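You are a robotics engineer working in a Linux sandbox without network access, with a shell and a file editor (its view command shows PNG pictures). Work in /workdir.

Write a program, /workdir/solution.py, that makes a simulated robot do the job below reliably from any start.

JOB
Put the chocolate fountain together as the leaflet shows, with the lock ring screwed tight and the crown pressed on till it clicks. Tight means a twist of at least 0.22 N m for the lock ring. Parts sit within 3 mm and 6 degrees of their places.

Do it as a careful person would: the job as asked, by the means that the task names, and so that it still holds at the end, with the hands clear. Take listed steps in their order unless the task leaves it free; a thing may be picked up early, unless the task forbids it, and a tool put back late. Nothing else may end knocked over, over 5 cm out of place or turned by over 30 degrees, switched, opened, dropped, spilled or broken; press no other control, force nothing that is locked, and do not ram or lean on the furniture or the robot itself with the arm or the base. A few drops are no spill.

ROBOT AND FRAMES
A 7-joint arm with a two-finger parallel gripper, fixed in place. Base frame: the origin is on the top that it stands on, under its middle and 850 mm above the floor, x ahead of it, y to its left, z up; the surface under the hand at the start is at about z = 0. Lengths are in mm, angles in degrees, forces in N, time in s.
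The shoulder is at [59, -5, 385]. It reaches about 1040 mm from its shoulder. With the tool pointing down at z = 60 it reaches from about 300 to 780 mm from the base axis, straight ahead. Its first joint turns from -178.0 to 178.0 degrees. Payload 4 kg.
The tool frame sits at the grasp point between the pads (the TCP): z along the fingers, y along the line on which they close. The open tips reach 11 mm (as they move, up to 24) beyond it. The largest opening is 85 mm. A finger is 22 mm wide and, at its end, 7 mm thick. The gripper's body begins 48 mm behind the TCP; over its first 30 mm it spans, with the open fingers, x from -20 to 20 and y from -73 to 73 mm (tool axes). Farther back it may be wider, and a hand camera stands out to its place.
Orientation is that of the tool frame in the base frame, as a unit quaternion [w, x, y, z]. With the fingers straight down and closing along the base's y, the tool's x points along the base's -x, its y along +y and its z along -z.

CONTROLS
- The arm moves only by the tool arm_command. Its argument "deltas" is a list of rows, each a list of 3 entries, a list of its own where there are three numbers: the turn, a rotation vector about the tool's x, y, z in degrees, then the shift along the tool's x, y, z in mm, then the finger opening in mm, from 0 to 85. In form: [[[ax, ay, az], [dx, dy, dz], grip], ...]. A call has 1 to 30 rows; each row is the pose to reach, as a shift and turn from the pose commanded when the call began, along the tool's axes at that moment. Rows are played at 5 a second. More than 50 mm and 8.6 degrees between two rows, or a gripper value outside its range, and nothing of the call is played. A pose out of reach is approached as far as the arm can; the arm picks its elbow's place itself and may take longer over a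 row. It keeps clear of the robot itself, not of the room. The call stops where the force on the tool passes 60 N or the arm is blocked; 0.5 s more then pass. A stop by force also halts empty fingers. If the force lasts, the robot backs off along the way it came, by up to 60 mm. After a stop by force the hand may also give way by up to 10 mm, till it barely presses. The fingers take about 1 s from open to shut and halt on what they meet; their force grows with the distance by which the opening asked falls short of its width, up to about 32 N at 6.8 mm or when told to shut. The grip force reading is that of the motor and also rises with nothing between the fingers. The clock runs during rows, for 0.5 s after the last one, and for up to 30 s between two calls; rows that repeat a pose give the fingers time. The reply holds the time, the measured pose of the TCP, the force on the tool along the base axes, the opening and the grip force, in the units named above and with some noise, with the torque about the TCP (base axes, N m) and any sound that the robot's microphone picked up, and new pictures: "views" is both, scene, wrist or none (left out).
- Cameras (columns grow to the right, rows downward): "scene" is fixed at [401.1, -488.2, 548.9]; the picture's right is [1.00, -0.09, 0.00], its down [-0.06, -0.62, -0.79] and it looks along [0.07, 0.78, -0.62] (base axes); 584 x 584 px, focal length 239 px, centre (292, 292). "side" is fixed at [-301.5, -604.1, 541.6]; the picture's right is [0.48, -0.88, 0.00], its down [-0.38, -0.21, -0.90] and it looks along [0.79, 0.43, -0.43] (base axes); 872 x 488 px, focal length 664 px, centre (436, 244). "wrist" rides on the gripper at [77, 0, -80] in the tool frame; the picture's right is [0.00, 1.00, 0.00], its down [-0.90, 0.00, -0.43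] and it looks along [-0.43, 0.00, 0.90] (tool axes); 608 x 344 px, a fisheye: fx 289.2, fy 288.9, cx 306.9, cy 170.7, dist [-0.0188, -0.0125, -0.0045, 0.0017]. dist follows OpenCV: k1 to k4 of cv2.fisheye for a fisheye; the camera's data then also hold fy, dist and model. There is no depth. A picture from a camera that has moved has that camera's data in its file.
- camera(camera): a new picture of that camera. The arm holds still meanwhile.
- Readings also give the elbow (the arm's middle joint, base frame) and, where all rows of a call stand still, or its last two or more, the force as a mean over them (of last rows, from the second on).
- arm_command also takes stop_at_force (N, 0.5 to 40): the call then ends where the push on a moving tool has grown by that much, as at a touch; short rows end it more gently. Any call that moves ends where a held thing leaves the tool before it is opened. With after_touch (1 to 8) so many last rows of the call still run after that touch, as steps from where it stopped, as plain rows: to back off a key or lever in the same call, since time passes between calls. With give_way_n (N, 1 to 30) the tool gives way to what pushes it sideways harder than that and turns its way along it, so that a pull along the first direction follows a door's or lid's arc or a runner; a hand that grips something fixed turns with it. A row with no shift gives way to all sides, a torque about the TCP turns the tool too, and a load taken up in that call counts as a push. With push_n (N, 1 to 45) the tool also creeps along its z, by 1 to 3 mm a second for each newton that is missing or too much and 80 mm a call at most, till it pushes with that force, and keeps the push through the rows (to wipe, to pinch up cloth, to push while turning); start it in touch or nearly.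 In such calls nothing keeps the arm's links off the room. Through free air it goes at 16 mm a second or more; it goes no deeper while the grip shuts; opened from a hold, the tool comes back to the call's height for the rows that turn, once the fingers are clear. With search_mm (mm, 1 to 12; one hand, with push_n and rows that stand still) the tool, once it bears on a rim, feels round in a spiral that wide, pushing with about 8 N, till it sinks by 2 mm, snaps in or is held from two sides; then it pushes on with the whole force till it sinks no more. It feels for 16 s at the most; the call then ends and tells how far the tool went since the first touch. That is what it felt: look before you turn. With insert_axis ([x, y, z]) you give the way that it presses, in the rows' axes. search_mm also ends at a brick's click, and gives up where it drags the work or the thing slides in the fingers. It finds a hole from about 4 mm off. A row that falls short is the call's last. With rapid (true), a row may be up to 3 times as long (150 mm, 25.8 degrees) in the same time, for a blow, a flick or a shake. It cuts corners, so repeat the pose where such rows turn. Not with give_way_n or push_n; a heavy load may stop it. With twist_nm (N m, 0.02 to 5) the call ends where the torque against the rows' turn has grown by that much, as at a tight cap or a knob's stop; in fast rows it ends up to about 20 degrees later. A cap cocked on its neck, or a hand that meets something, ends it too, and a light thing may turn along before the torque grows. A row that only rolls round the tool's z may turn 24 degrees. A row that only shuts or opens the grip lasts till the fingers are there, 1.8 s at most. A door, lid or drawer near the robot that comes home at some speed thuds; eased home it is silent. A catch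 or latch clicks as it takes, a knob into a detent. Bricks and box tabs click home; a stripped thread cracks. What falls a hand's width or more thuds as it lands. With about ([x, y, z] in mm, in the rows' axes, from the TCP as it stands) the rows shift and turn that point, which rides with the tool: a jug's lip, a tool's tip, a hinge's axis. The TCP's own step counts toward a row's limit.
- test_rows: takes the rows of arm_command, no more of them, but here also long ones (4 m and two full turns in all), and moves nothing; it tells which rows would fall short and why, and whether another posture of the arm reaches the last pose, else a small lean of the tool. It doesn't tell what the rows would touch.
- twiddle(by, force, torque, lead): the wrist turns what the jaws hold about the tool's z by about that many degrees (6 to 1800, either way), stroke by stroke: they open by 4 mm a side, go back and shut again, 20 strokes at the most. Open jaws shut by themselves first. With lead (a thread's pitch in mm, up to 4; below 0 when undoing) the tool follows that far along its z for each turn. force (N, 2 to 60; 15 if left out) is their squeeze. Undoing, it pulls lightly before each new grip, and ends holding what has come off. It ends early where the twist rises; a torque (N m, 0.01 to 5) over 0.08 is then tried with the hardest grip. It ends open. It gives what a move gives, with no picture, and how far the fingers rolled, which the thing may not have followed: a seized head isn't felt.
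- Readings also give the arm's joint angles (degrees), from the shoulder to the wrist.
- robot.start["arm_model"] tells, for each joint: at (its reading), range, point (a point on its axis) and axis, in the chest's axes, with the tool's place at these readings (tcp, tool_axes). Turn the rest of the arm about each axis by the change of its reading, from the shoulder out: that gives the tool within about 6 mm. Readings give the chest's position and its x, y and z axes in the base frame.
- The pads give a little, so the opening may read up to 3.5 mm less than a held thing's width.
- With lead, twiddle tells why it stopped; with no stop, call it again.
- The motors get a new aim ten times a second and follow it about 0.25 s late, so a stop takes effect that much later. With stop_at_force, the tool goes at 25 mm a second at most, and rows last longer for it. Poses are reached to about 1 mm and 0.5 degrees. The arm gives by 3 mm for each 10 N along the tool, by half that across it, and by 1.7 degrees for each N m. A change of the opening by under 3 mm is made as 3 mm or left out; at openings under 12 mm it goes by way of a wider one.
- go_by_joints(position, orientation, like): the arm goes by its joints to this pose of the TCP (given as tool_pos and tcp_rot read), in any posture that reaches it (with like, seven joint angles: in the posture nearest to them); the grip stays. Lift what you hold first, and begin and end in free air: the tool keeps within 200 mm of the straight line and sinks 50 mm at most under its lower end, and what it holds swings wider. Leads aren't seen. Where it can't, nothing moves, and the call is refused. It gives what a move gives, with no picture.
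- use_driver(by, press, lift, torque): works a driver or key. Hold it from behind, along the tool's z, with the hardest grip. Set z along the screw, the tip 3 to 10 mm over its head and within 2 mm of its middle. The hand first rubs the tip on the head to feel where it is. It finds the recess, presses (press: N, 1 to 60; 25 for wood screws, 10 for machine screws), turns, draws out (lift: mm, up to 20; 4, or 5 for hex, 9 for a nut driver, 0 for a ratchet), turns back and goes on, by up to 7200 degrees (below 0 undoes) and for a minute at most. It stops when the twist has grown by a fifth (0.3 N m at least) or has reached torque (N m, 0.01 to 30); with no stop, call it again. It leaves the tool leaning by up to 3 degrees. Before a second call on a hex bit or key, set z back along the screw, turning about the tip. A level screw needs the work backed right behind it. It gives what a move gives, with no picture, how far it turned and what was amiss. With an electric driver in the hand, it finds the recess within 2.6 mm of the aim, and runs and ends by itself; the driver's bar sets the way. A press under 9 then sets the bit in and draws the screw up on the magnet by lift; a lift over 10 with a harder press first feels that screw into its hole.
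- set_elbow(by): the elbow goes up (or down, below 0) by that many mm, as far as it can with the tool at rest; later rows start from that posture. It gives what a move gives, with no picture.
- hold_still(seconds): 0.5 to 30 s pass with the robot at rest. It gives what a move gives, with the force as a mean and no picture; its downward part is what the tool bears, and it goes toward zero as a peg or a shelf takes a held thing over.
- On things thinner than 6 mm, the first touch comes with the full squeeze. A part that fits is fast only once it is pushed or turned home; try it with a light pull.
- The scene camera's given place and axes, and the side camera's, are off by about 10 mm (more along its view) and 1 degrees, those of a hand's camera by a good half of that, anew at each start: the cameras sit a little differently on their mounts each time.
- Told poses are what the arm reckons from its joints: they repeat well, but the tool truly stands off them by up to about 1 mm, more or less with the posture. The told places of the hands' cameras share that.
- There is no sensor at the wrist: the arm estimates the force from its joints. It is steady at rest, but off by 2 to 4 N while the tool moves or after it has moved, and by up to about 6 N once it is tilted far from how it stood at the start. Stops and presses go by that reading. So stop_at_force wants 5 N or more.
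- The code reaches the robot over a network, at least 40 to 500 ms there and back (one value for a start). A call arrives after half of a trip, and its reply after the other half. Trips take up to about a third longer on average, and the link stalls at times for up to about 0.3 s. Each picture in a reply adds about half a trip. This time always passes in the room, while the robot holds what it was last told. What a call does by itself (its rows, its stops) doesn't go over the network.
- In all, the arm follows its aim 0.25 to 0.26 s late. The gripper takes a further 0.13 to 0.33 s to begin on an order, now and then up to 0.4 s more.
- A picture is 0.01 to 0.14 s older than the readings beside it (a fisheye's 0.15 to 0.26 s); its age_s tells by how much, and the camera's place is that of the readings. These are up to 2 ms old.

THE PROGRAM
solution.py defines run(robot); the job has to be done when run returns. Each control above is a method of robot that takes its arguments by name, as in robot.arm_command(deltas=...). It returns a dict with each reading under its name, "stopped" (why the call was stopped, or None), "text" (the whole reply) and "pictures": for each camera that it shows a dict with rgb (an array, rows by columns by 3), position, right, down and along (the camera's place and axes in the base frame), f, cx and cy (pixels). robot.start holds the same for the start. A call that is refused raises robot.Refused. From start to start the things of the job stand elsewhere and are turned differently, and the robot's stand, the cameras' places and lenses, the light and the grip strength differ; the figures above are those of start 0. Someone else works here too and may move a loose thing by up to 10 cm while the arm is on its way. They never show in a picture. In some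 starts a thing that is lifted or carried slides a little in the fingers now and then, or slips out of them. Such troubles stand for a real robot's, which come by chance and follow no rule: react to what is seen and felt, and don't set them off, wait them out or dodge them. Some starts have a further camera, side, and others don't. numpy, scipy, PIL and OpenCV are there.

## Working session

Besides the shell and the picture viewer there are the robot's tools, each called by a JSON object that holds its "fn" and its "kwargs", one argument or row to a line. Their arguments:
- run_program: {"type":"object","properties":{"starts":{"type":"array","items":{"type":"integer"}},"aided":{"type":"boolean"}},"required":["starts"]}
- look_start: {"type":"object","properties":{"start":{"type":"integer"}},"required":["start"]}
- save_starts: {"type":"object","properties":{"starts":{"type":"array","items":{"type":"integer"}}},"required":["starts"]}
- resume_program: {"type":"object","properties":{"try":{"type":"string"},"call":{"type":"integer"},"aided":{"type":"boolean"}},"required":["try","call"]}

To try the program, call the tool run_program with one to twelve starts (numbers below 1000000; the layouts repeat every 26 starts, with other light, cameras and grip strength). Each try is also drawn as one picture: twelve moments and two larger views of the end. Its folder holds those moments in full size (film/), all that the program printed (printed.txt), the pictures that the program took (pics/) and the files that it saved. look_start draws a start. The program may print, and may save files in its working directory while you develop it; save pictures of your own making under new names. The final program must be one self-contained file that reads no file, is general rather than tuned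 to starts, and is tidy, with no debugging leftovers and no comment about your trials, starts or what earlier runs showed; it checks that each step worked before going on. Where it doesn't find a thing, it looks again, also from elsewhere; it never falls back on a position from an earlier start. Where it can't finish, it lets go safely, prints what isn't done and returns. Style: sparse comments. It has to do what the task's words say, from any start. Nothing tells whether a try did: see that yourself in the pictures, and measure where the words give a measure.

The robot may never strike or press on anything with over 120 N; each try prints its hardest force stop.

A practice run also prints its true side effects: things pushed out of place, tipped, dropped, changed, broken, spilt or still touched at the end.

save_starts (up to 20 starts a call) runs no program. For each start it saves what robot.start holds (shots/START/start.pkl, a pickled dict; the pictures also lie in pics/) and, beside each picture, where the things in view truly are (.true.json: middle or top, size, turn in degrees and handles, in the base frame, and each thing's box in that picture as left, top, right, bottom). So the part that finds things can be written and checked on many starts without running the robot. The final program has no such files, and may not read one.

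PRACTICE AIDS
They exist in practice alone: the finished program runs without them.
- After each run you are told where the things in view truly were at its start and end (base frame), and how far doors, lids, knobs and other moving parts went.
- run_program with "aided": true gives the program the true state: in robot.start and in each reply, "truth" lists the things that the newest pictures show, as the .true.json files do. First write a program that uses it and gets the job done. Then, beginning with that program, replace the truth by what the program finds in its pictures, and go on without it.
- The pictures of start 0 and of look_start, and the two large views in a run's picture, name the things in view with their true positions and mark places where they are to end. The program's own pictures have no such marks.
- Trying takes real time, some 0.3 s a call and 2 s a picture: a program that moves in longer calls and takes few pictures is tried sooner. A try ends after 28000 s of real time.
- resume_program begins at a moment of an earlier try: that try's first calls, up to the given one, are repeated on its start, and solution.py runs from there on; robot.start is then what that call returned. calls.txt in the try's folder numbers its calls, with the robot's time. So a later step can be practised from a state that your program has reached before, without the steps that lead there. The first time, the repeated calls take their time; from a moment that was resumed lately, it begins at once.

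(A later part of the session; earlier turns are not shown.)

```bash
cd /workdir; cat dev/p8_job.py
```

```text
# ---------------------------------------------------------------- grips

# low: height of the finger tips on the part; width: what they close on; leans: of the hand, the best first;
# over: height of the foot when it is clear over the fountain; snug: where its close fit begins; seat: where it ends.
Step = namedtuple("Step", "low width leans over snug seat")
STEPS = {
    BASIN: Step(11, 4, (0, 15, 30), 112, 95, 70),
    RING: Step(3, 58, (0, 12, 25), 106, 95, 82),
    AUGER: Step(97, 24, (0, 15, 27, 58), 116, 96, 78),
    COLUMN: Step(115.5, 32, (15, 0, 58, 27), 230, 200, 78),
    LARGE: Step(22.7, 51.7, (45,), 226, 142, 109.3),
    MEDIUM: Step(19.6, 45.6, (45, 35, 25), 226, 176, 145.3),
    SMALL: Step(18, 39.7, (45, 35, 25), 250, 209, 177.8),
    CROWN: Step(3, 48, (0, 12, 25, 38), 232, 222, 213),
}
HOLDS = {  # height and width of the places where a lying part can be held
    RING: [(7, 58)],
    AUGER: [(88, 24), (62, 24), (110, 24), (38, 24), (16, 24)],
    COLUMN: [(67, 44), (100, 38), (130, 32), (34, 50)],
    CROWN: [(17, 48)],
}
TIERS = LARGE, MEDIUM, SMALL
RING_HOME, CROWN_HOME = 73.0, 212.0
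WALL_FLARE, LIP_SLOPE = 8.5, 162.0
LIFT = 55.0
CROSSING = 24.0

# pad: the middle of the pads; axes: the tool's, both in the part's frame; turning: it serves only to right the part.
Grip = namedtuple("Grip", "pad axes width opening turning")


def pad_depth(lean):
    return 11 * (abs(math.sin(math.radians(lean))) + abs(math.cos(math.radians(lean))))


def grip_across(step, lean):
    return Grip(UP * (step.low + pad_depth(lean)), hand_frame(0, lean), step.width, step.width + 26, False)


def mounting_grips(shape):
    """The ways to hold a part for putting it on, each with its cost: across it or, the basin, by its wall."""
    step = STEPS[shape]
    for rank, lean in enumerate(step.leans):
        if shape is not BASIN:
            yield 4 * rank, grip_across(step, lean)
        for side in (1, -1) if shape is BASIN else ():
            height = step.low + pad_depth(lean)
            pad = np.array([0, side * (84.1 + height * math.tan(math.radians(WALL_FLARE))), height])
            yield 4 * rank, Grip(pad, turn([-side * WALL_FLARE, 0, 0]) @ hand_frame(0, lean), step.width, 30, False)


def turning_grips(shape):
    """The ways to pick up a fallen part: across it or, a tier, by the lip of its skirt."""
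    for side, lean in product((1, -1), (0, 15, -15)) if shape in TIERS else ():
        pad = np.array([0, side * (shape.radius - 2.7), 11 - pad_depth(lean)])
        yield 40 + abs(lean), Grip(pad, turn([-side * LIP_SLOPE, 0, 0]) @ hand_frame(0, lean), 4, 20, True)
    for rank, (height, width) in enumerate(HOLDS.get(shape, ())):
        for lean, side in product((60, 80, 42, 102, 122), (1, -1)):
            yield 40 + 6 * rank, Grip(UP * height, hand_frame(0, side * lean), width, width + 16, True)
    for lean in (135, 145, -125) if shape is CROWN else ():
        yield 40, Grip(UP * (12 - pad_depth(lean)), hand_frame(0, lean), 40, 62, True)


def grasp_pose(part, grip, heading):
    """The tool's place and axes for a grip, raised if the closed fingers would reach the part's floor."""
    spin = part.axes @ turn(UP * heading)
    axes, tip = spin @ grip.axes, tip_length(grip.width)
    place = part.foot + spin @ grip.pad - axes[:, 2] * (tip - 11)
    tips = corners((-11, 11), (-grip.width / 2 - 7, grip.width / 2 + 7), (tip,)) @ axes[2] + place[2]
    return place + UP * np.clip(part.bottom + 2 - tips.min(), 0, 6), axes


def into_tool(part, place, axes):
    return Solid(part.shape, (part.foot - place) @ axes, part.axis @ axes)


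def out_of_tool(held, place, axes):
    return Solid(held.shape, place + axes @ held.foot, axes @ held.axis)


def pose_for(held, foot, axes, axis=UP):
    """The tool's pose, with axes near these, that has the held part's foot there and its axis along that one."""
    frame = upright(axis)
    axes = frame @ upright(axes @ held.axis @ frame).T @ frame.T @ axes
    return foot - axes @ held.foot, axes


def away(axes):
    """The steepest way up in the plane of the pads."""
    return unit(UP - axes[:, 1] * axes[2, 1])


def beside(joints, shift):
    """Joint angles in the same posture with the tool shifted."""
    place, axes, _ = forward(joints)
    return solve(place + shift, axes, joints[2], np.sign(joints[5]))


def cheapest(options):
    return min(options, key=lambda option: option[0], default=(math.inf, None))


# ---------------------------------------------------------------- the job

def station(azimuth, radius):
    """Joint angles for a look down from above the table."""
    lean = np.interp(radius, (335, 620), (15, 40))
    return solve(SHOULDER * [1, 1, 0] + level(azimuth) * radius + UP * 390, hand_frame(azimuth, lean), 0, 1)


def outward(part):
    """The heading from the robot to a part."""
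    return math.degrees(math.atan2(part.foot[1], part.foot[0] - SHOULDER[0]))


class Job:
    def __init__(self, robot):
        self.robot, self.arm, self.room = robot, Arm(robot), Room(robot.start)
        self.parts = self.room.parts
        self.built = [BASE]
        self.error = np.zeros(6)
        self.grip = self.held = self.last_seen = None
        self.homes = {}

    # ---- getting about and looking

    def travel(self, goal, lowest=0.0):
        skip = (self.held.shape,) if self.held else ()
        ways = goal is not None and self.room.route(self.arm.joints, goal, body_of(self.arm.gap, self.held), skip, lowest)
        if not ways:
            raise Trouble("there is no clear way for the arm")
        for way in ways:
            self.arm.follow(way)

    def look(self):
        return View(self.arm.stay(1, views="wrist"), self.error)

    def look_from(self, stations):
        self.arm.set_grip(85)
        views = []
        for joints in stations:
            self.travel(joints, 200)
            views.append(self.look())
        return views

    def look_at(self, target):
        """Views of a place from above and from four sides."""
        views = []
        for side in [UP] + [unit(UP + 0.6 * level(azimuth)) for azimuth in range(45, 360, 90)]:
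            eye = target + side * (370 - target[2]) / side[2]
            frames = [upright(side) @ hand_frame(heading, CAMERA_TILT) for heading in range(0, 360, 30)]
            _, joints = cheapest(self.room.posture(eye - axes @ CAMERA_AT, axes, (), body_of(85), near=self.arm.joints)
                                 for axes in frames)
            with suppress(Trouble):
                views += self.look_from([joints])
        return views

    def look_round(self, aside=0.0):
        views = []
        for joints in ([station(azimuth + aside, 335 + 3 * abs(aside)) for azimuth in range(-80, 81, 32)]
                       + [station(azimuth + aside, 620 + 3 * aside) for azimuth in range(40, -41, -20)]):
            with suppress(Trouble):
                views += self.look_from([joints])
        return views

    def survey(self):
        shapes, views = [BASE, *STEPS], []
        for aside in (0, 10, -10):
            views += self.look_round(aside)
            self.error = calibrate_on_texture(views)
            for wanted in ((BASE, BASIN), shapes):
                found = identify(views, wanted)
                low = [part for shape, part in found.items() if not shape.tall]
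                self.error = calibrate_on_parts(views, low, self.error)
            if len(found) == len(shapes):
                break
        else:
            raise Trouble("the " + " and the ".join(shape.name for shape in shapes if shape not in found) + " cannot be found")
        self.parts.update({shape: confirm(views, part).solid for shape, part in found.items()})
        self.homes = {shape: self.parts[shape].foot for shape in STEPS if not shape.tall}
        self.room.furnish(standing_points(views))
        base = self.parts[BASE]
        close = self.look_from([solve(base.at(200), hand_frame(outward(base) + spin), 0, 1) for spin in (0, 120, -120)])
        self.error = calibrate_on_parts(views + close, low, self.error)
        self.parts[BASE] = fit(close, base, 6, 0.3).solid

    def locate(self, views, shape, area, askew):
        """Fits of a part within the area that lie apart from one another, the most convincing first."""
        known, base, step = list(self.parts.values()), self.parts[BASE], STEPS[shape]
        fits = on_table(views, shape, known, area, askew)
        if np.linalg.norm(np.clip(base.foot[:2], *area) - base.foot[:2]) < 40 and max(map(evidence, fits), default=0) < 7:
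            fits += on_fountain(views, shape, known, base, np.arange(step.seat, step.over, 9))
        best = []
        for found in sorted(fits, key=evidence, reverse=True):
            if evidence(found) > 1 and all(np.linalg.norm(found.solid.middle - b.solid.middle) > 50 for b in best):
                best.append(found)
        return best

    def search(self, shape):
        """Finds a part that is not where it was, however it lies."""
        last = self.last_seen * [1, 1, 0] + UP * min(self.last_seen[2], 60)
        near, views = (last[:2] - 280, last[:2] + 280), self.look_at(last)
        for area, askew in ((near, False), (TABLE, False), (near, True)):
            views += self.look_round() if area is TABLE else []
            for guess in self.locate(views, shape, area, askew)[:3]:
                there = guess.solid.middle
                closer = self.locate(self.look_at(there), shape, (there[:2] - 50, there[:2] + 50), True)
                if closer and evidence(closer[0]) > 2.5:
                    self.parts[shape] = closer[0].solid
                    return
        raise Trouble(f"the {shape.name} cannot be found")

    def fountain(self):
        return [self.parts[shape] for shape in self.built]

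    def others(self, shape):
        return [part for part in self.parts.values() if part.shape is not shape
                and np.linalg.norm((part.foot - self.arm.place)[:2]) < 250]

    def shift_fountain(self, by):
        for shape in self.built:
            self.parts[shape] = self.parts[shape].moved(by)

    def measure_fountain(self, view, others=()):
        """Follows small shifts of the fountain; False if it is not where it was."""
        shift, support, count = fit_together(view, self.fountain(), 6, others)
        if support > 0.33 and count > (130 if BASIN in self.built else 25):
            self.shift_fountain(shift)
        return support > 0.33 or count <= 25

    def find_fountain(self):
        """Looks for the fountain past the part in the hand."""
        arm, widest = self.arm, self.parts[BASIN if BASIN in self.built else BASE]
        above, axes = widest.foot * [1, 1, 0] + UP * max(260, arm.place[2] + 30), arm.axes
        body, views = body_of(arm.gap, self.held), []
        for azimuth in range(0, 360, 60):
            _, joints = self.room.posture(above + level(azimuth) * 110, axes, (), body, (self.held.shape,), arm.joints)
            if joints is not None:
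                self.travel(joints, above[2])
                views.append(without(self.look(), [out_of_tool(self.held, arm.place, arm.axes)], True))
        finder = Finder(views, above[:2] - 130, above[:2] + 130)
        guesses = finder.matches(widest.moved(-widest.foot * [1, 1, 0])) if views else []
        found = max(try_guesses(views, guesses, (), 3, 0), key=evidence, default=None)
        if found is None or evidence(found) < 2.5:
            raise Trouble("the fountain cannot be found")
        self.shift_fountain(found.solid.foot - widest.foot)

    # ---- choosing the grip

    def plan_seat(self, held, opening, near):
        """The cost of the best way to hold this part over the fountain, and the joint angles there."""
        step, body = STEPS[held.shape], body_of(opening, held)
        seat, rise = self.parts[BASE].at(step.seat), step.over + CROSSING - step.seat
        poses = [pose_for(held, seat, turn(UP * spin) @ forward(near)[1]) for spin in range(0, 360, 20)]
        cost, joints = cheapest(self.room.posture(*pose, (rise / 2, rise + 5), body, (held.shape, *self.built), near)
                                for pose in poses)
        return cost, None if joints is None else beside(joints, UP * rise)

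    def plan_rest(self, held, opening, near):
        """The same for setting it down where a part stood, as nearly upright as the grip allows."""
        body = body_of(opening, held)
        spots = [home for shape, home in self.homes.items() if shape is held.shape or shape in self.built]
        for lean in (0, 90) if held.shape.tall else (0, 25, 45, 56, 79):
            options = []
            for spot, heading in product(spots, range(0, 360, 30)):
                axes = turn(UP * heading) @ upright(turn(unit(np.cross(held.axis, [1e-6, 0, -1])) * lean) @ held.axis).T
                part = out_of_tool(held, np.zeros(3), axes)
                place = [*(spot - part.middle)[:2], 4 - part.bottom]
                options.append(self.room.posture(place, axes, (LIFT, 2 * LIFT), body, (held.shape,), near))
            cost, joints = cheapest(options)
            if joints is not None:
                return cost + 3 * lean, beside(joints, UP * LIFT)
        return math.inf, None

    def plan_grasp(self, part):
        """The best grip, the part as the hand will then hold it, and the joint angles above it."""
        shape, best = part.shape, (math.inf, None)
        slope = math.degrees(math.atan2(part.axis[1], part.axis[0]))
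        for price, grip in (*mounting_grips(shape), *(turning_grips(shape) if lean_of(part.axis) > 30 else ())):
            body, options = body_of(grip.opening), []
            for heading in range(0, 360, 15):
                place, axes = grasp_pose(part, grip, slope + heading)
                if axes[2, 2] < -0.4 and abs(axes[2, 1]) < 0.8:
                    cost, joints = self.room.posture(place, axes, (LIFT, 2.5 * LIFT), body, (shape,))
                    if joints is not None:
                        options.append((cost + price, joints, into_tool(part, place, axes), away(axes)))
            for cost, joints, held, up in sorted(options, key=lambda option: option[0])[:1 if grip.turning else 3]:
                above = beside(joints, up * LIFT)
                if cost < best[0] and play(above) > 0:
                    cost += (self.plan_rest if grip.turning else self.plan_seat)(held, grip.opening, joints)[0]
                    best = cheapest([best, (cost, (grip, held, above))])
        if best[1] is None:
            raise Trouble(f"the {shape.name} cannot be reached")
        return best[1]

    # ---- taking a part

    def take(self, shape):
        arm, part = self.arm, self.parts[shape]
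        self.grip, held, above = self.plan_grasp(part)
        self.travel(above, 200)
        arm.set_grip(self.grip.opening)
        standing = lean_of(part.axis) < 5 and not self.over_fountain(part)
        rise, doubt = 0.3 if shape.tall and standing else 1.0, 0.0 if standing else 0.1
        views = [self.look()]
        found = fit(views, part, 7 if standing else 3, rise, 1.0, self.others(shape))
        if found.support < 0.42 - doubt:
            raise Trouble(f"the {shape.name} is not where it was")
        if not arm.move(*pose_for(held, found.solid.foot, arm.aim[1], found.solid.axis), step=5, stop_at_force=8):
            raise Trouble(f"the fingers met something at the {shape.name}")
        views.append(self.look())
        if fit(views[1:], found.solid, 2, rise, others=self.others(shape)).support < 0.35 - doubt:
            raise Trouble(f"the {shape.name} is not between the fingers")
        part = self.parts[shape] = fit(views, found.solid, 2, rise, 1.0, self.others(shape)).solid
        place, axes = pose_for(held, part.foot, arm.aim[1], part.axis)
        if np.linalg.norm(place - arm.aim[0]) > 0.8:
            arm.move(place, axes)
        arm.set_grip(max(0, self.grip.width - 10))
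        arm.stay()
        self.held = into_tool(part, arm.place, arm.axes)
        self.check_hold()
        lift = STEPS[shape].over + 8 - part.bottom if self.over_fountain(part) else 45 if shape.tall else 28
        if arm.shift(UP * 12, step=4, stop_at_force=20):
            arm.shift(UP * lift, step=12)
        self.check_hold()

    def over_fountain(self, part):
        return np.linalg.norm((part.middle - self.parts[BASE].foot)[:2]) < BASIN.radius and part.middle[2] > BASE.height / 2

    def holding(self):
        return self.held is not None and self.arm.gap > 1 and abs(self.arm.gap - self.grip.width + 0.5) < 3.5

    def check_hold(self):
        if not self.holding():
            raise Trouble(f"the {self.held.shape.name} is not in the hand")

    def measure_held(self, view):
        """Where the part is in the hand, in case it has slid or swung between the fingers."""
        shape, fountain = self.held.shape, self.fountain()
        pinch = UP * (tip_length(self.arm.gap) - 11)
        span = 6 if shape is BASIN else 1.2 if shape.tall else 2
        best = fit([view], out_of_tool(self.held, *view.tool), span, 0.7, 0.4, fountain)
        rating = best.support + 0.07
        for swing in (0, 2.5, -2.5, 5, -5, 8, -8, 12, -12, 17, -17, 23, -23):
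            spin = turn([0, swing, 0])
            guess = out_of_tool(Solid(shape, pinch + spin @ (self.held.foot - pinch), spin @ self.held.axis), *view.tool)
            for slide in (0, 4, 8, 12, 16, -4, -8) if rating < 0.85 - 0.02 * abs(swing) or rating < 0.55 else ():
                found = fit([view], guess.moved(-UP * slide), span, 1.5, 1.0, fountain)
                worth = found.support - 0.002 * abs(slide) - 0.003 * abs(swing)
                if worth > rating:
                    best, rating = found, worth
        if best.support < 0.35:
            raise Trouble(f"the {shape.name} is not seen in the hand")
        self.held = into_tool(best.solid, *view.tool)
        return best.solid

    # ---- putting it on

    def carry(self, shape):
        """Brings the part over the fountain; up to the basin it stays low, where a fall does little harm."""
        arm, centre = self.arm, self.parts[BASE].foot
        _, over = self.plan_seat(self.held, self.grip.opening, arm.joints)
        if over is None:
            raise Trouble(f"the {shape.name} cannot be brought over the fountain")
        foot = out_of_tool(self.held, arm.place, arm.axes).foot
        back, body = (foot - centre) * [1, 1, 0], body_of(arm.gap, self.held)
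        distances = np.arange(BASIN.radius + shape.radius + 24, np.linalg.norm(back) - 20, 30) if shape is not BASIN else ()
        for distance, aside, share in product(distances, (0, 20, -20, 40, -40), (1, 0.7, 0.35, 0)):
            joints = arm.joints + (over - arm.joints) * share
            goal = centre + turn(UP * aside) @ unit(back) * distance + UP * foot[2]
            short = solve(*pose_for(self.held, goal, forward(joints)[1]), joints[2], np.sign(joints[5]))
            if play(short) > 0 and self.room.clearance(short, body, (shape,)) > 21:
                ways = self.room.route(arm.joints, short, body, (shape,), highest=arm.place[2] + 45, arches=())
                if ways:
                    for way in ways:
                        arm.follow(way)
                    break
        self.travel(over, forward(over)[0][2] if shape is BASIN else 0)

    def aim(self, shape):
        """Holds the part upright over the fountain; returns the point on the axis at table level."""
        sure = False
        for _ in range(5):
            self.check_hold()
            view = self.look()
            part = self.measure_held(view)
            if not self.measure_fountain(view, [part]) and not sure:
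                self.find_fountain()
                self.carry(shape)
                sure = True
                continue
            origin = self.parts[BASE].foot.copy()
            if COLUMN in self.built:
                origin[:2] = fit([view], self.parts[COLUMN], 1.5, 0.3, 0.1, [part]).solid.at(COLUMN.height)[:2]
            goal = origin + UP * STEPS[shape].over
            self.arm.move(*pose_for(self.held, goal, self.arm.aim[1]), step=10)
            if np.linalg.norm(part.foot - goal) < 3 and lean_of(part.axis) < 1.5:
                break
        return origin

    def held_height(self, origin):
        return out_of_tool(self.held, self.arm.place, self.arm.axes).foot[2] - origin[2]

    def sink(self, shape, origin, steer):
        """Goes down till the part bears on something, slowly where it may catch."""
        arm, step = self.arm, STEPS[shape]
        for height, pace in ((step.snug + 9, 5), (step.snug + 3, 2), (step.snug - 4, 1.2),
                             (step.seat + 14, 4), (step.seat + 3, 2), (step.seat - 9, 1)):
            drop = self.held_height(origin) - height
            if drop > 1:
                pose = (pose_for(self.held, origin + UP * height, arm.aim[1]) if steer and height > step.snug
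                        else (arm.aim[0] - UP * drop,))
                if not arm.move(*pose, step=pace, stop_at_force=6):
                    break
        self.check_hold()

    def lower(self, shape, origin):
        """Lets the part down the axis, feeling for the fit where it catches; True when it is on its seat."""
        arm, step = self.arm, STEPS[shape]
        home = step.seat + (13 if shape.tall else 2.5)
        for searches in range(3):
            self.sink(shape, origin, searches == 0)
            if self.held_height(origin) > home:
                self.measure_held(self.look())
            if self.held_height(origin) < home:
                return True
            if searches < 2:
                arm.stay(search_mm=3, push_n=8, insert_axis=(-UP @ arm.axes).tolist())
        return False

    def put_on(self, shape):
        arm, step = self.arm, STEPS[shape]
        self.carry(shape)
        for _ in range(3):
            origin = self.aim(shape)
            if self.lower(shape, origin):
                break
            arm.shift(UP * (step.over + 3 - self.held_height(origin)), step=10)
        else:
            raise Trouble(f"the {shape.name} does not go on")
        arm.set_grip(self.grip.opening)
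        self.held = None
        arm.shift(UP * (step.over - step.seat + 10))
        self.parts[shape] = Solid(shape, origin + UP * step.seat)
        self.check_seat(shape, step.seat)

    def seated(self, part, height):
        offset = part.middle - self.parts[BASE].at(height + part.shape.height / 2)
        return np.linalg.norm(offset[:2]) < 4.5 and abs(offset[2]) < 2.8 and lean_of(part.axis) < 4.5

    def check_seat(self, shape, height):
        view, below = self.look(), [part for part in self.fountain() if part.shape is not shape]
        self.measure_fountain(view, [] if shape in self.built else [self.parts[shape]])
        found = fit([view], Solid(shape, self.parts[BASE].at(height)), 3, 2.0, 1.5, below)
        if found.support < 0.36 or found.count < 40 or not self.seated(found.solid, height):
            raise Trouble(f"the {shape.name} is not seen on its seat")

    # ---- when a part goes astray

    def put_down(self):
        """Sets the held part on the table."""
        arm = self.arm
        self.travel(self.plan_rest(self.held, self.grip.opening, arm.joints)[1], arm.place[2] + 40)
        arm.shift(-UP * (LIFT - 18), step=8, stop_at_force=8)
        arm.shift(-UP * out_of_tool(self.held, arm.place, arm.axes).bottom, step=2, stop_at_force=6)
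        part = out_of_tool(self.held, arm.place, arm.axes)
        if part.shape in TIERS and lean_of(part.axis) > 60:
            self.tip_over(part)
        self.let_go(part.shape)

    def tip_over(self, tier):
        """Draws the top of a tier that stands on its edge back, till it can only fall the right way up."""
        arm = self.arm
        edge, ahead = tier.skin[tier.skin[:, 2].argmin()], arm.axes[:, 2] * 18
        spoke, hinge = arm.place + ahead - edge, unit(np.cross(tier.axis, UP))
        for angle in (12, 24, 34):
            arm.move(edge + turn(hinge * angle) @ spoke - ahead - UP, step=3, stop_at_force=20)

    def let_go(self, shape):
        """Opens the hand and draws it back; where the part is, then has to be found out."""
        arm, part = self.arm, self.parts.pop(shape)
        self.last_seen = (out_of_tool(self.held, arm.place, arm.axes) if self.held else part).middle
        self.held = None
        if self.grip:
            arm.set_grip(max(arm.grip, self.grip.opening))
            if self.grip.turning:
                arm.shift(-arm.axes[:, 2] * 35, step=3, stop_at_force=15)
        arm.shift(UP * LIFT, step=12, stop_at_force=20)

    def mount(self, shape):
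        seat = STEPS[shape].seat
        for _ in range(8):
            if shape not in self.parts:
                self.search(shape)
            try:
                if not self.seated(self.parts[shape], seat):
                    self.take(shape)
                    if self.grip.turning:
                        self.put_down()
                        continue
                    self.put_on(shape)
                self.parts[shape] = Solid(shape, self.parts[BASE].at(seat))
                self.built.append(shape)
                return
            except Trouble as trouble:
                print(f"Once more, as {trouble}.")
                self.free_hand(shape)
        raise Trouble(f"the {shape.name} does not get onto its seat")

    def free_hand(self, shape):
        if self.holding():
            part = out_of_tool(self.held, self.arm.place, self.arm.axes)
            if self.over_fountain(part) and part.bottom < STEPS[shape].over:
                self.arm.shift(UP * (STEPS[shape].over + CROSSING - part.bottom), step=10, stop_at_force=20)
            with suppress(Trouble):
                self.put_down()
                return
        if self.holding():
            raise Trouble(f"the {shape.name} cannot be set down")
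        self.let_go(shape)

    # ---- making it fast

    def screw_ring(self):
        arm, ring = self.arm, self.parts[RING]
        place, axes = grasp_pose(ring, grip_across(STEPS[RING], 0), outward(ring))
        self.travel(solve(place + UP * 40, axes, 0, 1))
        arm.set_grip(72)
        arm.move(place + UP * 1.5, axes, step=10)
        for _ in range(5):
            if "rose" in arm.note(self.robot.twiddle(by=1300, force=15, torque=0.3, lead=3))["text"] and self.tighten():
                break
        else:
            raise Trouble("the lock ring does not get tight")
        arm.shift(UP * 45)
        self.parts[RING] = Solid(RING, self.parts[BASE].at(RING_HOME))
        self.check_seat(RING, RING_HOME)

    def tighten(self):
        """A last turn of the ring; True if it took well over the twist that is asked for."""
        arm = self.arm
        arm.grip, idle, twists = arm.gap, arm.reading["torque"][2], []
        arm.set_grip(0)
        arm.stay(3, push_n=12)
        arm.move(arm.aim[0], arm.aim[1] @ turn(UP * 28), spin_step=1, push_n=12, twist_nm=0.5)
        while len(twists) < 2 or len(twists) < 4 and max(twists) < 0.6:
            arm.move(arm.aim[0], arm.aim[1] @ turn(UP * 2.5), spin_step=0.5, push_n=12)
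            twists.append(arm.reading["torque"][2] - idle)
        arm.set_grip(72)
        return max(twists) > 0.4

    def press_crown(self):
        arm, crown = self.arm, self.parts[CROWN]
        place, axes = crown.at(CROWN.height + tip_length(38)), hand_frame(outward(crown))
        self.travel(solve(place + UP * 25, axes, 0, 1))
        arm.set_grip(38)
        arm.move(place + UP * 5, axes)
        arm.clicked = False
        for force in (24, 34, 45, 45):
            if not arm.clicked:
                arm.shift(-UP * 10, step=1, stop_at_force=5)
                arm.stay(12, push_n=force)
                arm.move(place + UP * 5, axes, step=3)
        arm.set_grip(60)
        arm.move(place + UP * 50, axes)
        if not arm.clicked:
            raise Trouble("the crown does not click")
        self.check_seat(CROWN, CROWN_HOME)

    def withdraw(self):
        """Leaves the hand empty and high; a part that it still holds is lowered onto what is below."""
        arm = self.arm
        if self.holding():
            arm.shift(-UP * out_of_tool(self.held, arm.place, arm.axes).bottom, step=4, stop_at_force=6)
            arm.set_grip(self.grip.opening)
        arm.shift(UP * max(0, 360 - arm.place[2]), stop_at_force=20)


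def run(robot):
    job = Job(robot)
    steps = [("find the parts", job.survey)]
    for shape in STEPS:
        steps.append((f"put on the {shape.name}", partial(job.mount, shape)))
        steps += [("screw the lock ring tight", job.screw_ring)] * (shape is RING)
    steps.append(("press the crown on", job.press_crown))
    try:
        while steps:
            steps[0][1]()
            del steps[0]
        print("The fountain is put together.")
    except Exception as trouble:
        print(f"Stopped, as {trouble}. Not done: {', '.join(name for name, _ in steps)}.")
    job.withdraw()
```

```bash
cd /workdir; cat dev/dbg.py; echo ------; cat dev/topple.py; echo -----; cat dev/drop.py dev/sched.py; echo ----; cat /tmp/ev.py; ls runs | tail -20
```

```text
# ================= debugging wrapper (not part of the final program)
import pickle as _pk, time as _tm, traceback as _tb
np.set_printoptions(suppress=True, precision=1, linewidth=200)
_SKIP = ('time','tool_pos','tcp_rot','contact_force','torque','finger_gap','grip_force','joint angles','elbow','chest position','chest axes','mean force',"joints allow a turn about the tool's z of")
_state = dict(n=0, views=[], job=None, truth={})
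class _Spy:
    def __init__(s, r): s._r = r; s.start = r.start; s.Refused = r.Refused
    def __getattr__(s, name):
        def call(**kw):
            try: r = getattr(s._r, name)(**kw)
            except s.Refused as e:
                _state['n'] += 1; print('   REFUSED', name, e, np.array(kw.get('like', [0])), _state['job'].arm.reading['joint angles']); raise
            _state['n'] += 1
            for t in r.get('truth', []): _state['truth'][t['name']] = t
            extra = ' | '.join(l for l in r['text'].split('\n') if l.split(':')[0] not in _SKIP)
            if 'wrist' in r.get('pictures', {}): extra = ''
            o = {k: v for k, v in kw.items() if k not in ('deltas', 'position', 'orientation', 'like', 'insert_axis')}
            j = _state['job']; hs = ''
            if j is not None and 'tool_pos' in r and r.get('truth'):
                P, A = pose_of(r)
                if j.held:
                    for t in r['truth']:
                        if j.held.shape.name.split()[0] in t['name']: hs = f"H{(np.array(t['centre']) - P) @ A} tilt {t['tilt']}"
                if name == 'twiddle' or 'push_n' in kw or _state.get('loud'):
                    hs += f" T{r['torque']} roll {math.degrees(math.atan2(A[1,0],A[0,0])):.2f} " + str([(t['name'][-4:], t['yaw'], t['foot_top_z'][0]) for t in r['truth'] if t['name'][-4:] in ('ring', 'base', 'rown')])
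            extra = hs + ' ' + extra
            print(f"   #{_state['n']} {name[:5]} {len(kw.get('deltas', []))} {o or ''} t{r['time']} p{r.get('tool_pos')} F{r.get('contact_force')} gap {r.get('finger_gap')} q3 {r.get('joint angles',[0]*3)[2]} {extra[:420]}")
            return r
        return call
def _wrap(owner, name, show=None):
    f = getattr(owner, name)
    def g(self, *a, **k):
        print(f"> {name} {' '.join(x.name for x in a if isinstance(x, Shape))}")
        out = f(self, *a, **k)
        if show: print('  ', name, '=', show(self, out, *a))
        return out
    setattr(owner, name, g)
def _s(p): return f"{p.shape.name} foot {p.foot} tilt {p.axis[:2]*57.3}"
_fit0, _tog0, _look0 = fit, fit_together, Job.look
def fit(views, solid, *a, **k):
    f = _fit0(views, solid, *a, **k)
    if _state['job'].parts and len(views) <= 2 and len(_state['views']) > 14 and not _state.get('quiet'):
        print(f"     fit v{[v.index for v in views]} {_s(f.solid)} moved {f.solid.foot - solid.foot} sup {f.support:.2f} n {f.count}")
        _state['views'][views[-1].index]['fits'].append((f.solid.shape.name, f.solid.foot, f.solid.axis, f.support))
    return f
def fit_together(view, solids, *a, **k):
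    shift, sup, n = _tog0(view, solids, *a, **k)
    print(f"     together v{view.index} base {solids[0].foot + shift} moved {shift} sup {sup:.2f} n {n}")
    _state['views'][view.index]['stack'] = [(s.shape.name, s.foot + shift, s.axis) for s in solids]
    return shift, sup, n
_id0 = identify
def identify(*a, **k):
    _state['quiet'] = True
    out = _id0(*a, **k); _state['quiet'] = False
    print('     identify', [_s(p) for p in out.values()] if len(out) < 4 else len(out))
    return out
def _look(self):
    v = _look0(self); v.index = len(_state['views']); r = dict(self.arm.reading)
    _state['views'].append(dict(reading=r, error=self.error.copy(), fits=[], stack=[], call=_state['n']))
    if self.held and r.get('truth'):
        print('     truth', [(t['name'], t['centre'], t['tilt'], t['foot_top_z']) for t in r['truth'] if self.held.shape.name.split()[0] in t['name']])
    return v
Job.look = _look
for _n in [n for n in vars(Job) if n in 'take put_on screw_ring press_crown tighten put_down tip_over let_go withdraw'.split()]: _wrap(Job, _n)
_wrap(Job, 'survey', lambda j, o: f"{np.round(j.error,2).tolist()} " + '; '.join(f'{p.shape.name} {p.foot}' for p in j.parts.values()))
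_wrap(Job, 'plan_grasp', lambda j, o, *a: f"pad {o[0].pad} z {o[0].axes[:,2]*10} x {o[0].axes[:,0]*10} w {o[0].width} turning {o[0].turning} q {o[2]}")
def _true(shape):
    t = [t for k, t in _state['truth'].items() if shape.name.split()[0] in k]
    return t[0] if t else None
def _quiet(name, show):
    f = getattr(Job, name)
    def g(self, *a):
        _state['quiet'] = True
        try: out = f(self, *a)
        finally: _state['quiet'] = False
        print('  ', name, '=', show(self, out, *a)); return out
    setattr(Job, name, g)
def _loc(j, out, views, shape, area, askew):
    t = _true(shape)
    _state['views'][views[-1].index].setdefault('locate', []).append(dict(shape=shape.name, views=[v.index for v in views], area=area, askew=askew, parts={s.name: (p.foot, p.axis) for s, p in j.parts.items()}, truth=t))
    return f"v{views[0].index}-{views[-1].index} " + '; '.join(f"{evidence(f):.1f}/{f.support:.2f} {f.solid.middle} lean {lean_of(f.solid.axis):.0f}" for f in out[:3]) + (f" TRUE {t['centre']} tilt {t['tilt']} rel {np.array(t['centre']) - j.parts[BASE].foot}" if t else '')
_quiet('locate', _loc)
_quiet('find_fountain', lambda j, o: f"{j.parts[BASE].foot} TRUE {_true(BASE)}")
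_wrap(Job, 'search')
_wrap(Job, 'lower', lambda j, o, shape, origin: (o, round(j.held_height(origin) - STEPS[shape].seat, 1) if j.held else None))
_mh0 = Job.measure_held
def _mh(self, view):
    _state['quiet'] = True; before = out_of_tool(self.held, *view.tool)
    try: p = _mh0(self, view)
    finally: _state['quiet'] = False; _state['views'][view.index]['held'] = (before.shape.name, before.foot, before.axis); _state['views'][view.index]['stack'] = [(s.shape.name, s.foot, s.axis) for s in self.fountain()]
    f = _fit0([view], p, 1, 0.1, 0.1, self.fountain())
    print(f"     held v{view.index} {_s(p)} moved {p.foot - before.foot} sup {f.support:.2f} n {f.count}")
    _state['views'][view.index]['fits'].append((p.shape.name, p.foot, p.axis, f.support))
    return p
Job.measure_held = _mh
def _loud(name):
    f = getattr(Job, name)
    def g(self, *a):
        _state['loud'] = True
        try: return f(self, *a)
        finally: _state['loud'] = False
    setattr(Job, name, g)
_loud('screw_ring'); _loud('press_crown')
_init0 = Job.__init__
def _init(self, robot): _init0(self, robot); _state['job'] = self
Job.__init__ = _init
_tinit = Trouble.__init__
def _ti(self, *a): print('!! TROUBLE', *a); Exception.__init__(self, *a)
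Trouble.__init__ = _ti
_run0 = run
for _n in 'survey mount screw_ring press_crown'.split():
    def _g(self, *a, _f=getattr(Job, _n)):
        try: return _f(self, *a)
        except Trouble: raise
        except Exception: print(_tb.format_exc()[-1500:]); raise
    setattr(Job, _n, _g)
def run(robot):
    t0 = _tm.process_time()
    try: _run0(_Spy(robot))
    except Exception: print(_tb.format_exc()[-900:])
    finally:
        _pk.dump(_state['views'], open('views.pkl', 'wb'))
        print('cpu', round(_tm.process_time() - t0), 'views', len(_state['views']))
        print('\n' * 3 + ' ' * 3000)
------


# ---- practice harness: lays parts down the wrong way up on purpose
import random as _rnd
_R = _rnd.SystemRandom()
_topple = {sh for sh in STEPS if sh is not BASIN and _R.random() < 0.75}
print('PLAN', [s.name for s in _topple])
_put0, _rest0 = Job.put_on, Job.plan_rest
def _rest(self, held, opening, near):
    body = body_of(opening, held)
    spots = [home for shape, home in self.homes.items() if shape is held.shape or shape in self.built]
    for lean in (90,) if held.shape.tall else (112, 104, 96, 88, 80):
        options = []
        for spot, heading in product(spots, range(0, 360, 30)):
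            axes = turn(UP * heading) @ upright(turn(unit(np.cross(held.axis, [1e-6, 0, -1])) * lean) @ held.axis).T
            part = out_of_tool(held, np.zeros(3), axes)
            cost, q = self.room.posture([*(spot - part.middle)[:2], 4 - part.bottom], axes, (LIFT, 2 * LIFT), body, (held.shape,), near)
            options.append((cost + _R.uniform(0, 30), q))
        cost, joints = cheapest(options)
        if joints is not None: print('DROPPED laid', held.shape.name, lean); return cost, beside(joints, UP * LIFT)
    return math.inf, None
def _put(self, shape):
    if shape not in _topple: return _put0(self, shape)
    _topple.remove(shape); Job.plan_rest = _rest; tip = Job.tip_over; Job.tip_over = lambda *a: None
    try: self.put_down()
    except Trouble: return _put0(self, shape)
    finally: Job.plan_rest = _rest0; Job.tip_over = tip
    self.parts[shape] = Solid(shape, self.last_seen - UP * shape.height / 2)
    raise Trouble('laid down on purpose')
Job.put_on = _put
-----


# ---- practice harness: lets parts go on purpose, to try out the recovery
import random as _rnd
_R = _rnd.SystemRandom()
_order = list(STEPS)
_plan = {}
def _schedule(first_weights, later=1.0, crossing=0.75):
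    first = _R.choices(range(8), first_weights)[0]
    for k, sh in enumerate(_order):
        if k == first or (k > first and _R.random() < later):
            _plan[sh] = ('r', _R.uniform(18, 125 + 45 * (sh is BASIN))) if _R.random() < crossing else ('z', _R.uniform(0.3, 1.0) * STEPS[sh].over)
    print('PLAN', [(s.name, k, round(v)) for s, (k, v) in _plan.items()])
_follow0 = Arm.follow
def _follow(self, way):
    j = _state['job']
    if j.held and j.held.shape in _plan and len(way) > 1:
        sh = j.held.shape; kind, value = _plan[sh]
        fine = np.vstack([np.linspace(a, b, 4, endpoint=False) for a, b in zip(way, way[1:])] + [way[-1:]])
        feet = np.array([out_of_tool(j.held, *forward(q)[:2]).foot for q in fine])
        hit = np.linalg.norm((feet - j.parts[BASE].foot)[:, :2], axis=1) < value if kind == 'r' else feet[:, 2] > value
        if hit.any():
            k = int(hit.argmax()); k0 = max(0, k - 8); del _plan[sh]
            _follow0(self, fine[:k0 + 1])
            ahead = unit(feet[min(k + 1, len(feet) - 1)] - feet[max(k0 - 1, 0)])
            rows = [[[0, 0, 0], (ahead @ self.axes * 13 * n).tolist(), self.grip if n < 1 else min(85, self.gap + 7)] for n in (1, 2, 3, 4)]
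            self.grip = rows[-1][2]
            self.note(self.robot.arm_command(deltas=rows)); self.stay(5)
            print('DROPPED', sh.name, kind, round(value), 'rel', feet[k] - j.parts[BASE].foot)
            raise Trouble('dropped on purpose')
    _follow0(self, way)
Arm.follow = _follow
_schedule([0.3, 1, 2.5, 1.5, 1, 1, 1, 1], 0.45, 0.6)
----
import sys,re
for d in sys.argv[1:]:
    print('==',d)
    for l in open(d+'/printed.txt'):
        if 'no clear way' not in l and re.match(r'(PLAN|DROPPED|!!|Stopped|The fountain|cpu|Traceback|\w*Error|> put_down|> tip_|> find_f)',l) or 'locate =' in l or 'find_fountain =' in l or 'REFUSED' in l or 'left the tool' in l or 'turning True' in l:
            l=re.sub(r'\s+',' ',l).replace('[ ','[')
            if 'left the tool' in l: l='SLIP '+l[:70]
            if 'turning True' in l: l=l[:l.index(' q ')]
            print('  ',l[:230])
024_start0
024_start1
024_start10
024_start12
024_start2
024_start3
024_start4
024_start5
024_start6
024_start7
024_start8
024_start9
025_start1
025_start2
025_start5
025_start9
026_start13
026_start3
026_start4
026_start7
```

```bash
cd /workdir; for d in runs/026*; do echo == $d; ls $d; done; tail -60 runs/026*start7/printed.txt | cut -c1-220
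```

```text
== runs/026_start13
calls.txt
film
film.png
pics
printed.txt
solution.py
views.pkl
== runs/026_start3
calls.txt
film
film.png
pics
printed.txt
solution.py
views.pkl
== runs/026_start4
calls.txt
film
film.png
pics
printed.txt
solution.py
views.pkl
== runs/026_start7
calls.txt
film
film.png
pics
printed.txt
solution.py
views.pkl
     fit v[92] medium tier foot [ 781.2 -172.6    2.6] tilt [-0. -0.] moved [-0.1 -0.2  0.6] sup 0.75 n 392
     fit v[91, 92] medium tier foot [ 781.3 -172.5    2.7] tilt [-0.2 -0.3] moved [-0.1 -0.1  0.6] sup 0.71 n 711
   #483 arm_c 1  t1159.6 p[779.4, -165.1, 45.1] F[1.8, 1.5, 2.9] gap 45.5 q3 0.2  
   #484 arm_c 2  t1160.9 p[779.4, -165.2, 45.1] F[1.8, 1.1, 2.4] gap 45.5 q3 0.2  
   #485 arm_c 3 {'stop_at_force': 20} t1162.6 p[778.8, -165.7, 56.9] F[2.2, 1.6, -0.3] gap 45.5 q3 0.1 H[-14.4   0.5  26.5] tilt 0 
   #486 arm_c 3  t1164.0 p[778.8, -165.6, 85.5] F[3.2, 0.9, -0.1] gap 45.5 q3 0.0 H[-14.    0.6  26.3] tilt 0 
> put_down 
DROPPED laid medium tier 104
   #487 go_by 0  t1170.6 p[778.6, -165.3, 146.1] F[1.7, 0.7, -0.1] gap 45.5 q3 -0.6 H[-14.9   0.2  26.3] tilt 0 
   #488 go_by 0  t1173.3 p[592.6, -329.7, 180.0] F[2.9, 0.2, -1.4] gap 45.5 q3 2.1 H[-13.8   0.5  25.8] tilt 24 
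   #489 go_by 0  t1175.5 p[437.2, -360.2, 173.1] F[3.2, 0.2, -1.3] gap 45.5 q3 -0.8 H[-14.2   0.1  26.5] tilt 46 
   #490 go_by 0  t1177.6 p[313.6, -319.8, 149.1] F[3.7, -1.1, -2.6] gap 45.5 q3 -0.7 H[-14.6   0.5  26. ] tilt 72 
   #491 go_by 0  t1180.1 p[240.7, -234.6, 146.0] F[2.6, 1.2, -2.8] gap 45.5 q3 0.6 H[-14.4   0.6  25.9] tilt 104 
   #492 go_by 0  t1181.4 p[240.5, -234.3, 103.8] F[2.3, 0.6, -2.3] gap 45.5 q3 0.9 H[-14.5   0.4  25.5] tilt 104 
   #493 arm_c 5 {'stop_at_force': 8} t1183.7 p[240.5, -234.5, 67.5] F[2.6, 1.0, -1.5] gap 45.5 q3 1.0 H[-14.9   0.5  25.5] tilt 104 
   #494 arm_c 12 {'stop_at_force': 6} t1186.9 p[240.9, -234.4, 45.9] F[3.2, 0.5, -0.4] gap 45.5 q3 1.1 H[-14.4  -0.2  25.6] tilt 104 
> let_go medium tier
   #495 arm_c 1  t1188.6 p[240.9, -234.4, 46.0] F[3.0, 0.6, -0.5] gap 71.8 q3 1.1  
   #496 arm_c 5 {'stop_at_force': 20} t1191.7 p[240.7, -234.7, 100.6] F[2.5, 1.6, -2.5] gap 71.8 q3 1.3  
!! TROUBLE laid down on purpose
Once more, as laid down on purpose.
> let_go medium tier
   #497 arm_c 5 {'stop_at_force': 20} t1194.7 p[240.5, -234.2, 155.0] F[3.9, 1.4, -1.3] gap 71.8 q3 1.5  
> search medium tier
   #498 arm_c 1  t1196.2 p[240.6, -234.4, 154.9] F[3.8, 1.4, -1.0] gap 85.1 q3 1.4  
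!! TROUBLE there is no clear way for the arm
!! TROUBLE there is no clear way for the arm
!! TROUBLE there is no clear way for the arm
!! TROUBLE there is no clear way for the arm
!! TROUBLE there is no clear way for the arm
1569, in g
    try: out = f(self, *a)
               ~^^^^^^^^^^
  File "solution.py", line 1090, in locate
    fits = on_table(views, shape, known, area, askew)
  File "solution.py", line 531, in on_table
    fits += try_guesses(views, finder.fallen(shape, shape.lies_at, 5, 1), known, 60, 2)
                               ~~~~~~~~~~~~~^^^^^^^^^^^^^^^^^^^^^^^^^^^^
  File "solution.py", line 457, in fallen
    found += self.matches(part.moved(UP * (floor - part.bottom)))
             ~~~~~~~~~~~~^^^^^^^^^^^^^^^^^^^^^^^^^^^^^^^^^^^^^^^^
  File "solution.py", line 446, in matches
    field = np.roll(self.field(4 * round(z / 4)), (-round(y / self.CELL), -round(x / self.CELL)), (0, 1))
    axis = normalize_axis_tuple(axis, a.ndim, allow_duplicate=True)
    axis = tuple(normalize_axis_index(ax, ndim, argname) for ax in axis)
    axis = tuple(normalize_axis_index(ax, ndim, argname) for ax in axis)
                 ~~~~~~~~~~~~~~~~~~~~^^^^^^^^^^^^^^^^^^^
numpy.exceptions.AxisError: axis 0 is out of bounds for array of dimension 0

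Stopped, as axis 0 is out of bounds for array of dimension 0. Not done: put on the medium tier, put on the small tier, put on the crown, press the crown on.
> withdraw 
   #499 arm_c 9 {'stop_at_force': 20} t1206.4 p[240.6, -234.3, 360.5] F[3.3, 1.4, -1.6] gap 85.1 q3 1.1  
cpu 79 views 93



                                                                                                                                                                                                                            
```

```bash
cd /workdir; grep -n -E "^(>|!!|Once|Stopped|DROPPED|PLAN)|locate =|plan_grasp =|REFUSED" runs/026_start4/printed.txt | cut -c1-230 | sed -n 1,140p
```

```text
1:PLAN ['large tier', 'crown', 'column', 'lock ring', 'small tier', 'auger']
2:> survey 
57:> take basin
58:> plan_grasp 
59:   plan_grasp = pad [ 0.  87.4 22. ] z [ 0.  -1.5 -9.9] x [10.  0.  0.] w 4 turning False q [-33.8  43.5  20.  122.6 -34.3  28.5 -71.3]
75:> put_on basin
90:> lower basin
103:> take lock ring
104:> plan_grasp 
105:   plan_grasp = pad [ 0.   0.  17.6] z [ 4.2  0.  -9.1] x [9.1 0.  4.2] w 58 turning False q [  21.2   51.8   20.   109.8    4.    37.8 -136.5]
121:> put_down 
122:!! TROUBLE there is no clear way for the arm
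123:> put_on lock ring
137:> lower lock ring
149:> screw_ring 
157:> tighten 
168:> take auger
169:> plan_grasp 
170:   plan_grasp = pad [  0.    0.  110.5] z [ 2.6  0.  -9.7] x [9.7 0.  2.6] w 24 turning False q [ -69.6   25.5    0.   127.4   15.2   39.6 -152.6]
187:> put_down 
188:!! TROUBLE there is no clear way for the arm
189:> put_on auger
206:> lower auger
218:> take column
219:> plan_grasp 
220:   plan_grasp = pad [  0.    0.  130.7] z [ 8.5  0.  -5.3] x [5.3 0.  8.5] w 32 turning False q [ -27.    46.4    0.   125.2 -152.3  -65.4    4.6]
237:> put_down 
238:DROPPED laid column 90
241:   REFUSED go_by_joints it found no way there; nothing moved [-64.3  19.1  -0.1 117.8 -59.9  28.5 -17.6] [-44.8, 23.6, 1.0, 120.1, -107.9, -27.8, -1.2]
243:   REFUSED go_by_joints it found no way there; nothing moved [-79.6  15.3   0.  115.8 -20.9  75.3 -30.5] [-110.3, 36.6, -67.8, 116.8, -138.2, -19.2, 68.2]
249:> let_go column
252:!! TROUBLE laid down on purpose
253:Once more, as laid down on purpose.
254:> let_go column
256:> search column
266:!! TROUBLE there is no clear way for the arm
274:   locate = v32-35 7.1/0.60 [ 246.7 -153.2   23. ] lean 95; 1.1/0.37 [393.4  45.7  24.5] lean 95 TRUE [246.0, -154.0, 23.0] tilt 95 rel [-186.9   48.3   23.1]
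282:!! TROUBLE there is no clear way for the arm
290:   locate = v36-39 7.3/0.61 [ 246.8 -153.    23.2] lean 96 TRUE [246.0, -154.0, 23.0] tilt 95 rel [-186.9   48.3   23.1]
291:> take column
292:> plan_grasp 
293:   plan_grasp = pad [ 0.  0. 67.] z [-8.7  0.  -5. ] x [ 5.   0.  -8.7] w 44 turning True q [-74.4  50.7   0.  130.5 129.9 -35.5   1.6]
310:> put_down 
315:   REFUSED go_by_joints it found no way there; nothing moved [-69.1  33.5   0.3 110.5  34.9  41.6 -18.4] [-70.9, 25.3, 1.0, 117.8, 91.6, -12.5, -23.0]
317:   REFUSED go_by_joints it found no way there; nothing moved [-67.1  41.1   0.  103.8 -19.7  92.5 -12.9] [-25.5, 55.5, 74.3, 111.9, 136.0, -47.5, -123.7]
319:   REFUSED go_by_joints it found no way there; nothing moved [-67.1  58.4   0.  103.3 -20.2  76.8  -7.2] [-28.6, 59.0, 66.4, 105.1, 146.1, -115.3, -150.6]
321:   REFUSED go_by_joints it found no way there; nothing moved [-67.1  61.    0.  102.5 -20.4  75.   -6.5] [-32.2, 74.6, 57.4, 104.7, 133.4, -104.9, -147.2]
325:> let_go column
329:> search column
338:!! TROUBLE there is no clear way for the arm
346:   locate = v42-45 8.3/0.60 [ 238.6 -144.9   72.6] lean 0; 1.1/0.37 [288.7  47.1  24.5] lean 96; 1.1/0.36 [361.   45.9  24.6] lean 95 TRUE [238.0, -145.0, 72.0] tilt 0 rel [-194.9   57.3   72.1]
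352:!! TROUBLE there is no clear way for the arm
360:   locate = v46-49 8.8/0.61 [ 238.5 -145.    72.6] lean 0 TRUE [238.0, -145.0, 72.0] tilt 0 rel [-194.9   57.3   72.1]
361:> take column
362:> plan_grasp 
363:   plan_grasp = pad [  0.   0. 129.] z [ 2.6  0.  -9.7] x [9.7 0.  2.6] w 32 turning False q [ -16.4   23.6   20.   129.8   -2.9   41.8 -154.6]
379:> put_on column
395:> lower column
408:> take large tier
409:> plan_grasp 
410:   plan_grasp = pad [ 0.   0.  38.3] z [ 7.1  0.  -7.1] x [7.1 0.  7.1] w 51.7 turning False q [  -2.9   72.4    0.    55.3   40.9   78.6 -132.9]
425:> put_down 
426:DROPPED laid large tier 104
435:> let_go large tier
438:!! TROUBLE laid down on purpose
439:Once more, as laid down on purpose.
440:> let_go large tier
442:> search large tier
459:!! TROUBLE there is no clear way for the arm
460:   locate = v57-60 10.5/0.66 [ 585.7 -217.8   19. ] lean 180 TRUE [586.0, -218.0, 18.0] tilt 180 rel [153.1 -15.9  18. ]
475:!! TROUBLE there is no clear way for the arm
476:   locate = v61-64 10.5/0.67 [ 585.8 -217.6   18.9] lean 180 TRUE [586.0, -218.0, 18.0] tilt 180 rel [153.1 -15.9  18. ]
477:> take large tier
478:> plan_grasp 
479:   plan_grasp = pad [  0.  -59.3   0. ] z [0.  3.1 9.5] x [10.  0.  0.] w 4 turning True q [ -4.6  53.1   0.   87.5  27.2  42.2 -19. ]
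498:> put_down 
508:> tip_over 
512:> let_go large tier
516:> search large tier
518:!! TROUBLE there is no clear way for the arm
528:!! TROUBLE there is no clear way for the arm
529:   locate = v67-69 10.8/0.77 [ 568.  -321.2   17.5] lean 1 TRUE [568.0, -322.0, 17.0] tilt 2 rel [ 135.1 -119.9   17. ]
543:!! TROUBLE there is no clear way for the arm
544:   locate = v70-73 13.4/0.79 [ 568.1 -321.3   17.6] lean 2 TRUE [568.0, -322.0, 17.0] tilt 2 rel [ 135.1 -119.9   17. ]
545:> take large tier
546:> plan_grasp 
547:   plan_grasp = pad [ 0.   0.  38.3] z [ 7.1  0.  -7.1] x [7.1 0.  7.1] w 51.7 turning False q [ -14.3   77.5    0.    41.    36.    88.3 -130.2]
548:!! TROUBLE there is no clear way for the arm
549:Once more, as there is no clear way for the arm.
550:> let_go large tier
552:> search large tier
566:!! TROUBLE there is no clear way for the arm
567:   locate = v74-77 13.4/0.80 [ 568.2 -321.4   17.4] lean 1 TRUE [568.0, -322.0, 17.0] tilt 2 rel [ 135.1 -119.9   17. ]
581:!! TROUBLE there is no clear way for the arm
582:   locate = v78-81 13.3/0.79 [ 568.1 -321.3   17.7] lean 2 TRUE [568.0, -322.0, 17.0] tilt 2 rel [ 135.1 -119.9   17. ]
583:> take large tier
584:> plan_grasp 
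585:   plan_grasp = pad [ 0.   0.  38.3] z [ 7.1  0.  -7.1] x [7.1 0.  7.1] w 51.7 turning False q [ -15.    79.9    0.    35.    34.5   92.8 -130.4]
586:!! TROUBLE there is no clear way for the arm
587:Once more, as there is no clear way for the arm.
588:> let_go large tier
590:> search large tier
604:!! TROUBLE there is no clear way for the arm
605:   locate = v82-85 12.9/0.78 [ 568.2 -321.3   17.4] lean 1 TRUE [568.0, -322.0, 17.0] tilt 2 rel [ 135.1 -119.9   17. ]
619:!! TROUBLE there is no clear way for the arm
620:   locate = v86-89 13.4/0.79 [ 568.1 -321.4   17.7] lean 2 TRUE [568.0, -322.0, 17.0] tilt 2 rel [ 135.1 -119.9   17. ]
621:> take large tier
622:> plan_grasp 
623:   plan_grasp = pad [ 0.   0.  38.3] z [ 7.1  0.  -7.1] x [7.1 0.  7.1] w 51.7 turning False q [ -14.8   79.4    0.    36.3   34.8   91.9 -130.4]
624:!! TROUBLE there is no clear way for the arm
625:Once more, as there is no clear way for the arm.
626:> let_go large tier
628:> search large tier
642:!! TROUBLE there is no clear way for the arm
643:   locate = v90-93 13.2/0.79 [ 568.  -321.5   17.3] lean 1 TRUE [568.0, -322.0, 17.0] tilt 2 rel [ 135.1 -119.9   17. ]
657:!! TROUBLE there is no clear way for the arm
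658:   locate = v94-97 13.2/0.79 [ 568.  -321.4   17.4] lean 1 TRUE [568.0, -322.0, 17.0] tilt 2 rel [ 135.1 -119.9   17. ]
659:> take large tier
660:> plan_grasp 
661:   plan_grasp = pad [ 0.   0.  38.3] z [ 7.1  0.  -7.1] x [7.1 0.  7.1] w 51.7 turning False q [ -14.3   78.1    0.    39.8   35.9   89.3 -130.5]
662:!! TROUBLE there is no clear way for the arm
663:Once more, as there is no clear way for the arm.
664:> let_go large tier
666:> search large tier
680:!! TROUBLE there is no clear way for the arm
681:   locate = v98-101 13.5/0.79 [ 568.1 -321.4   17.6] lean 1 TRUE [568.0, -322.0, 17.0] tilt 2 rel [ 135.1 -119.9   17. ]
695:!! TROUBLE there is no clear way for the arm
696:   locate = v102-105 13.3/0.79 [ 568.1 -321.3   17.5] lean 2 TRUE [568.0, -322.0, 17.0] tilt 2 rel [ 135.1 -119.9   17. ]
697:> take large tier
698:> plan_grasp 
699:   plan_grasp = pad [ 0.   0.  38.3] z [ 7.1  0.  -7.1] x [7.1 0.  7.1] w 51.7 turning False q [ -15.5   82.     0.    30.    33.6   96.5 -130.6]
700:!! TROUBLE there is no clear way for the arm
701:Once more, as there is no clear way for the arm.
702:> let_go large tier
704:> search large tier
718:!! TROUBLE there is no clear way for the arm
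719:   locate = v106-109 13.3/0.79 [ 568.1 -321.4   17.5] lean 1 TRUE [568.0, -322.0, 17.0] tilt 2 rel [ 135.1 -119.9   17. ]
733:!! TROUBLE there is no clear way for the arm
734:   locate = v110-113 13.5/0.80 [ 568.1 -321.3   17.5] lean 2 TRUE [568.0, -322.0, 17.0] tilt 2 rel [ 135.1 -119.9   17. ]
735:> take large tier
```

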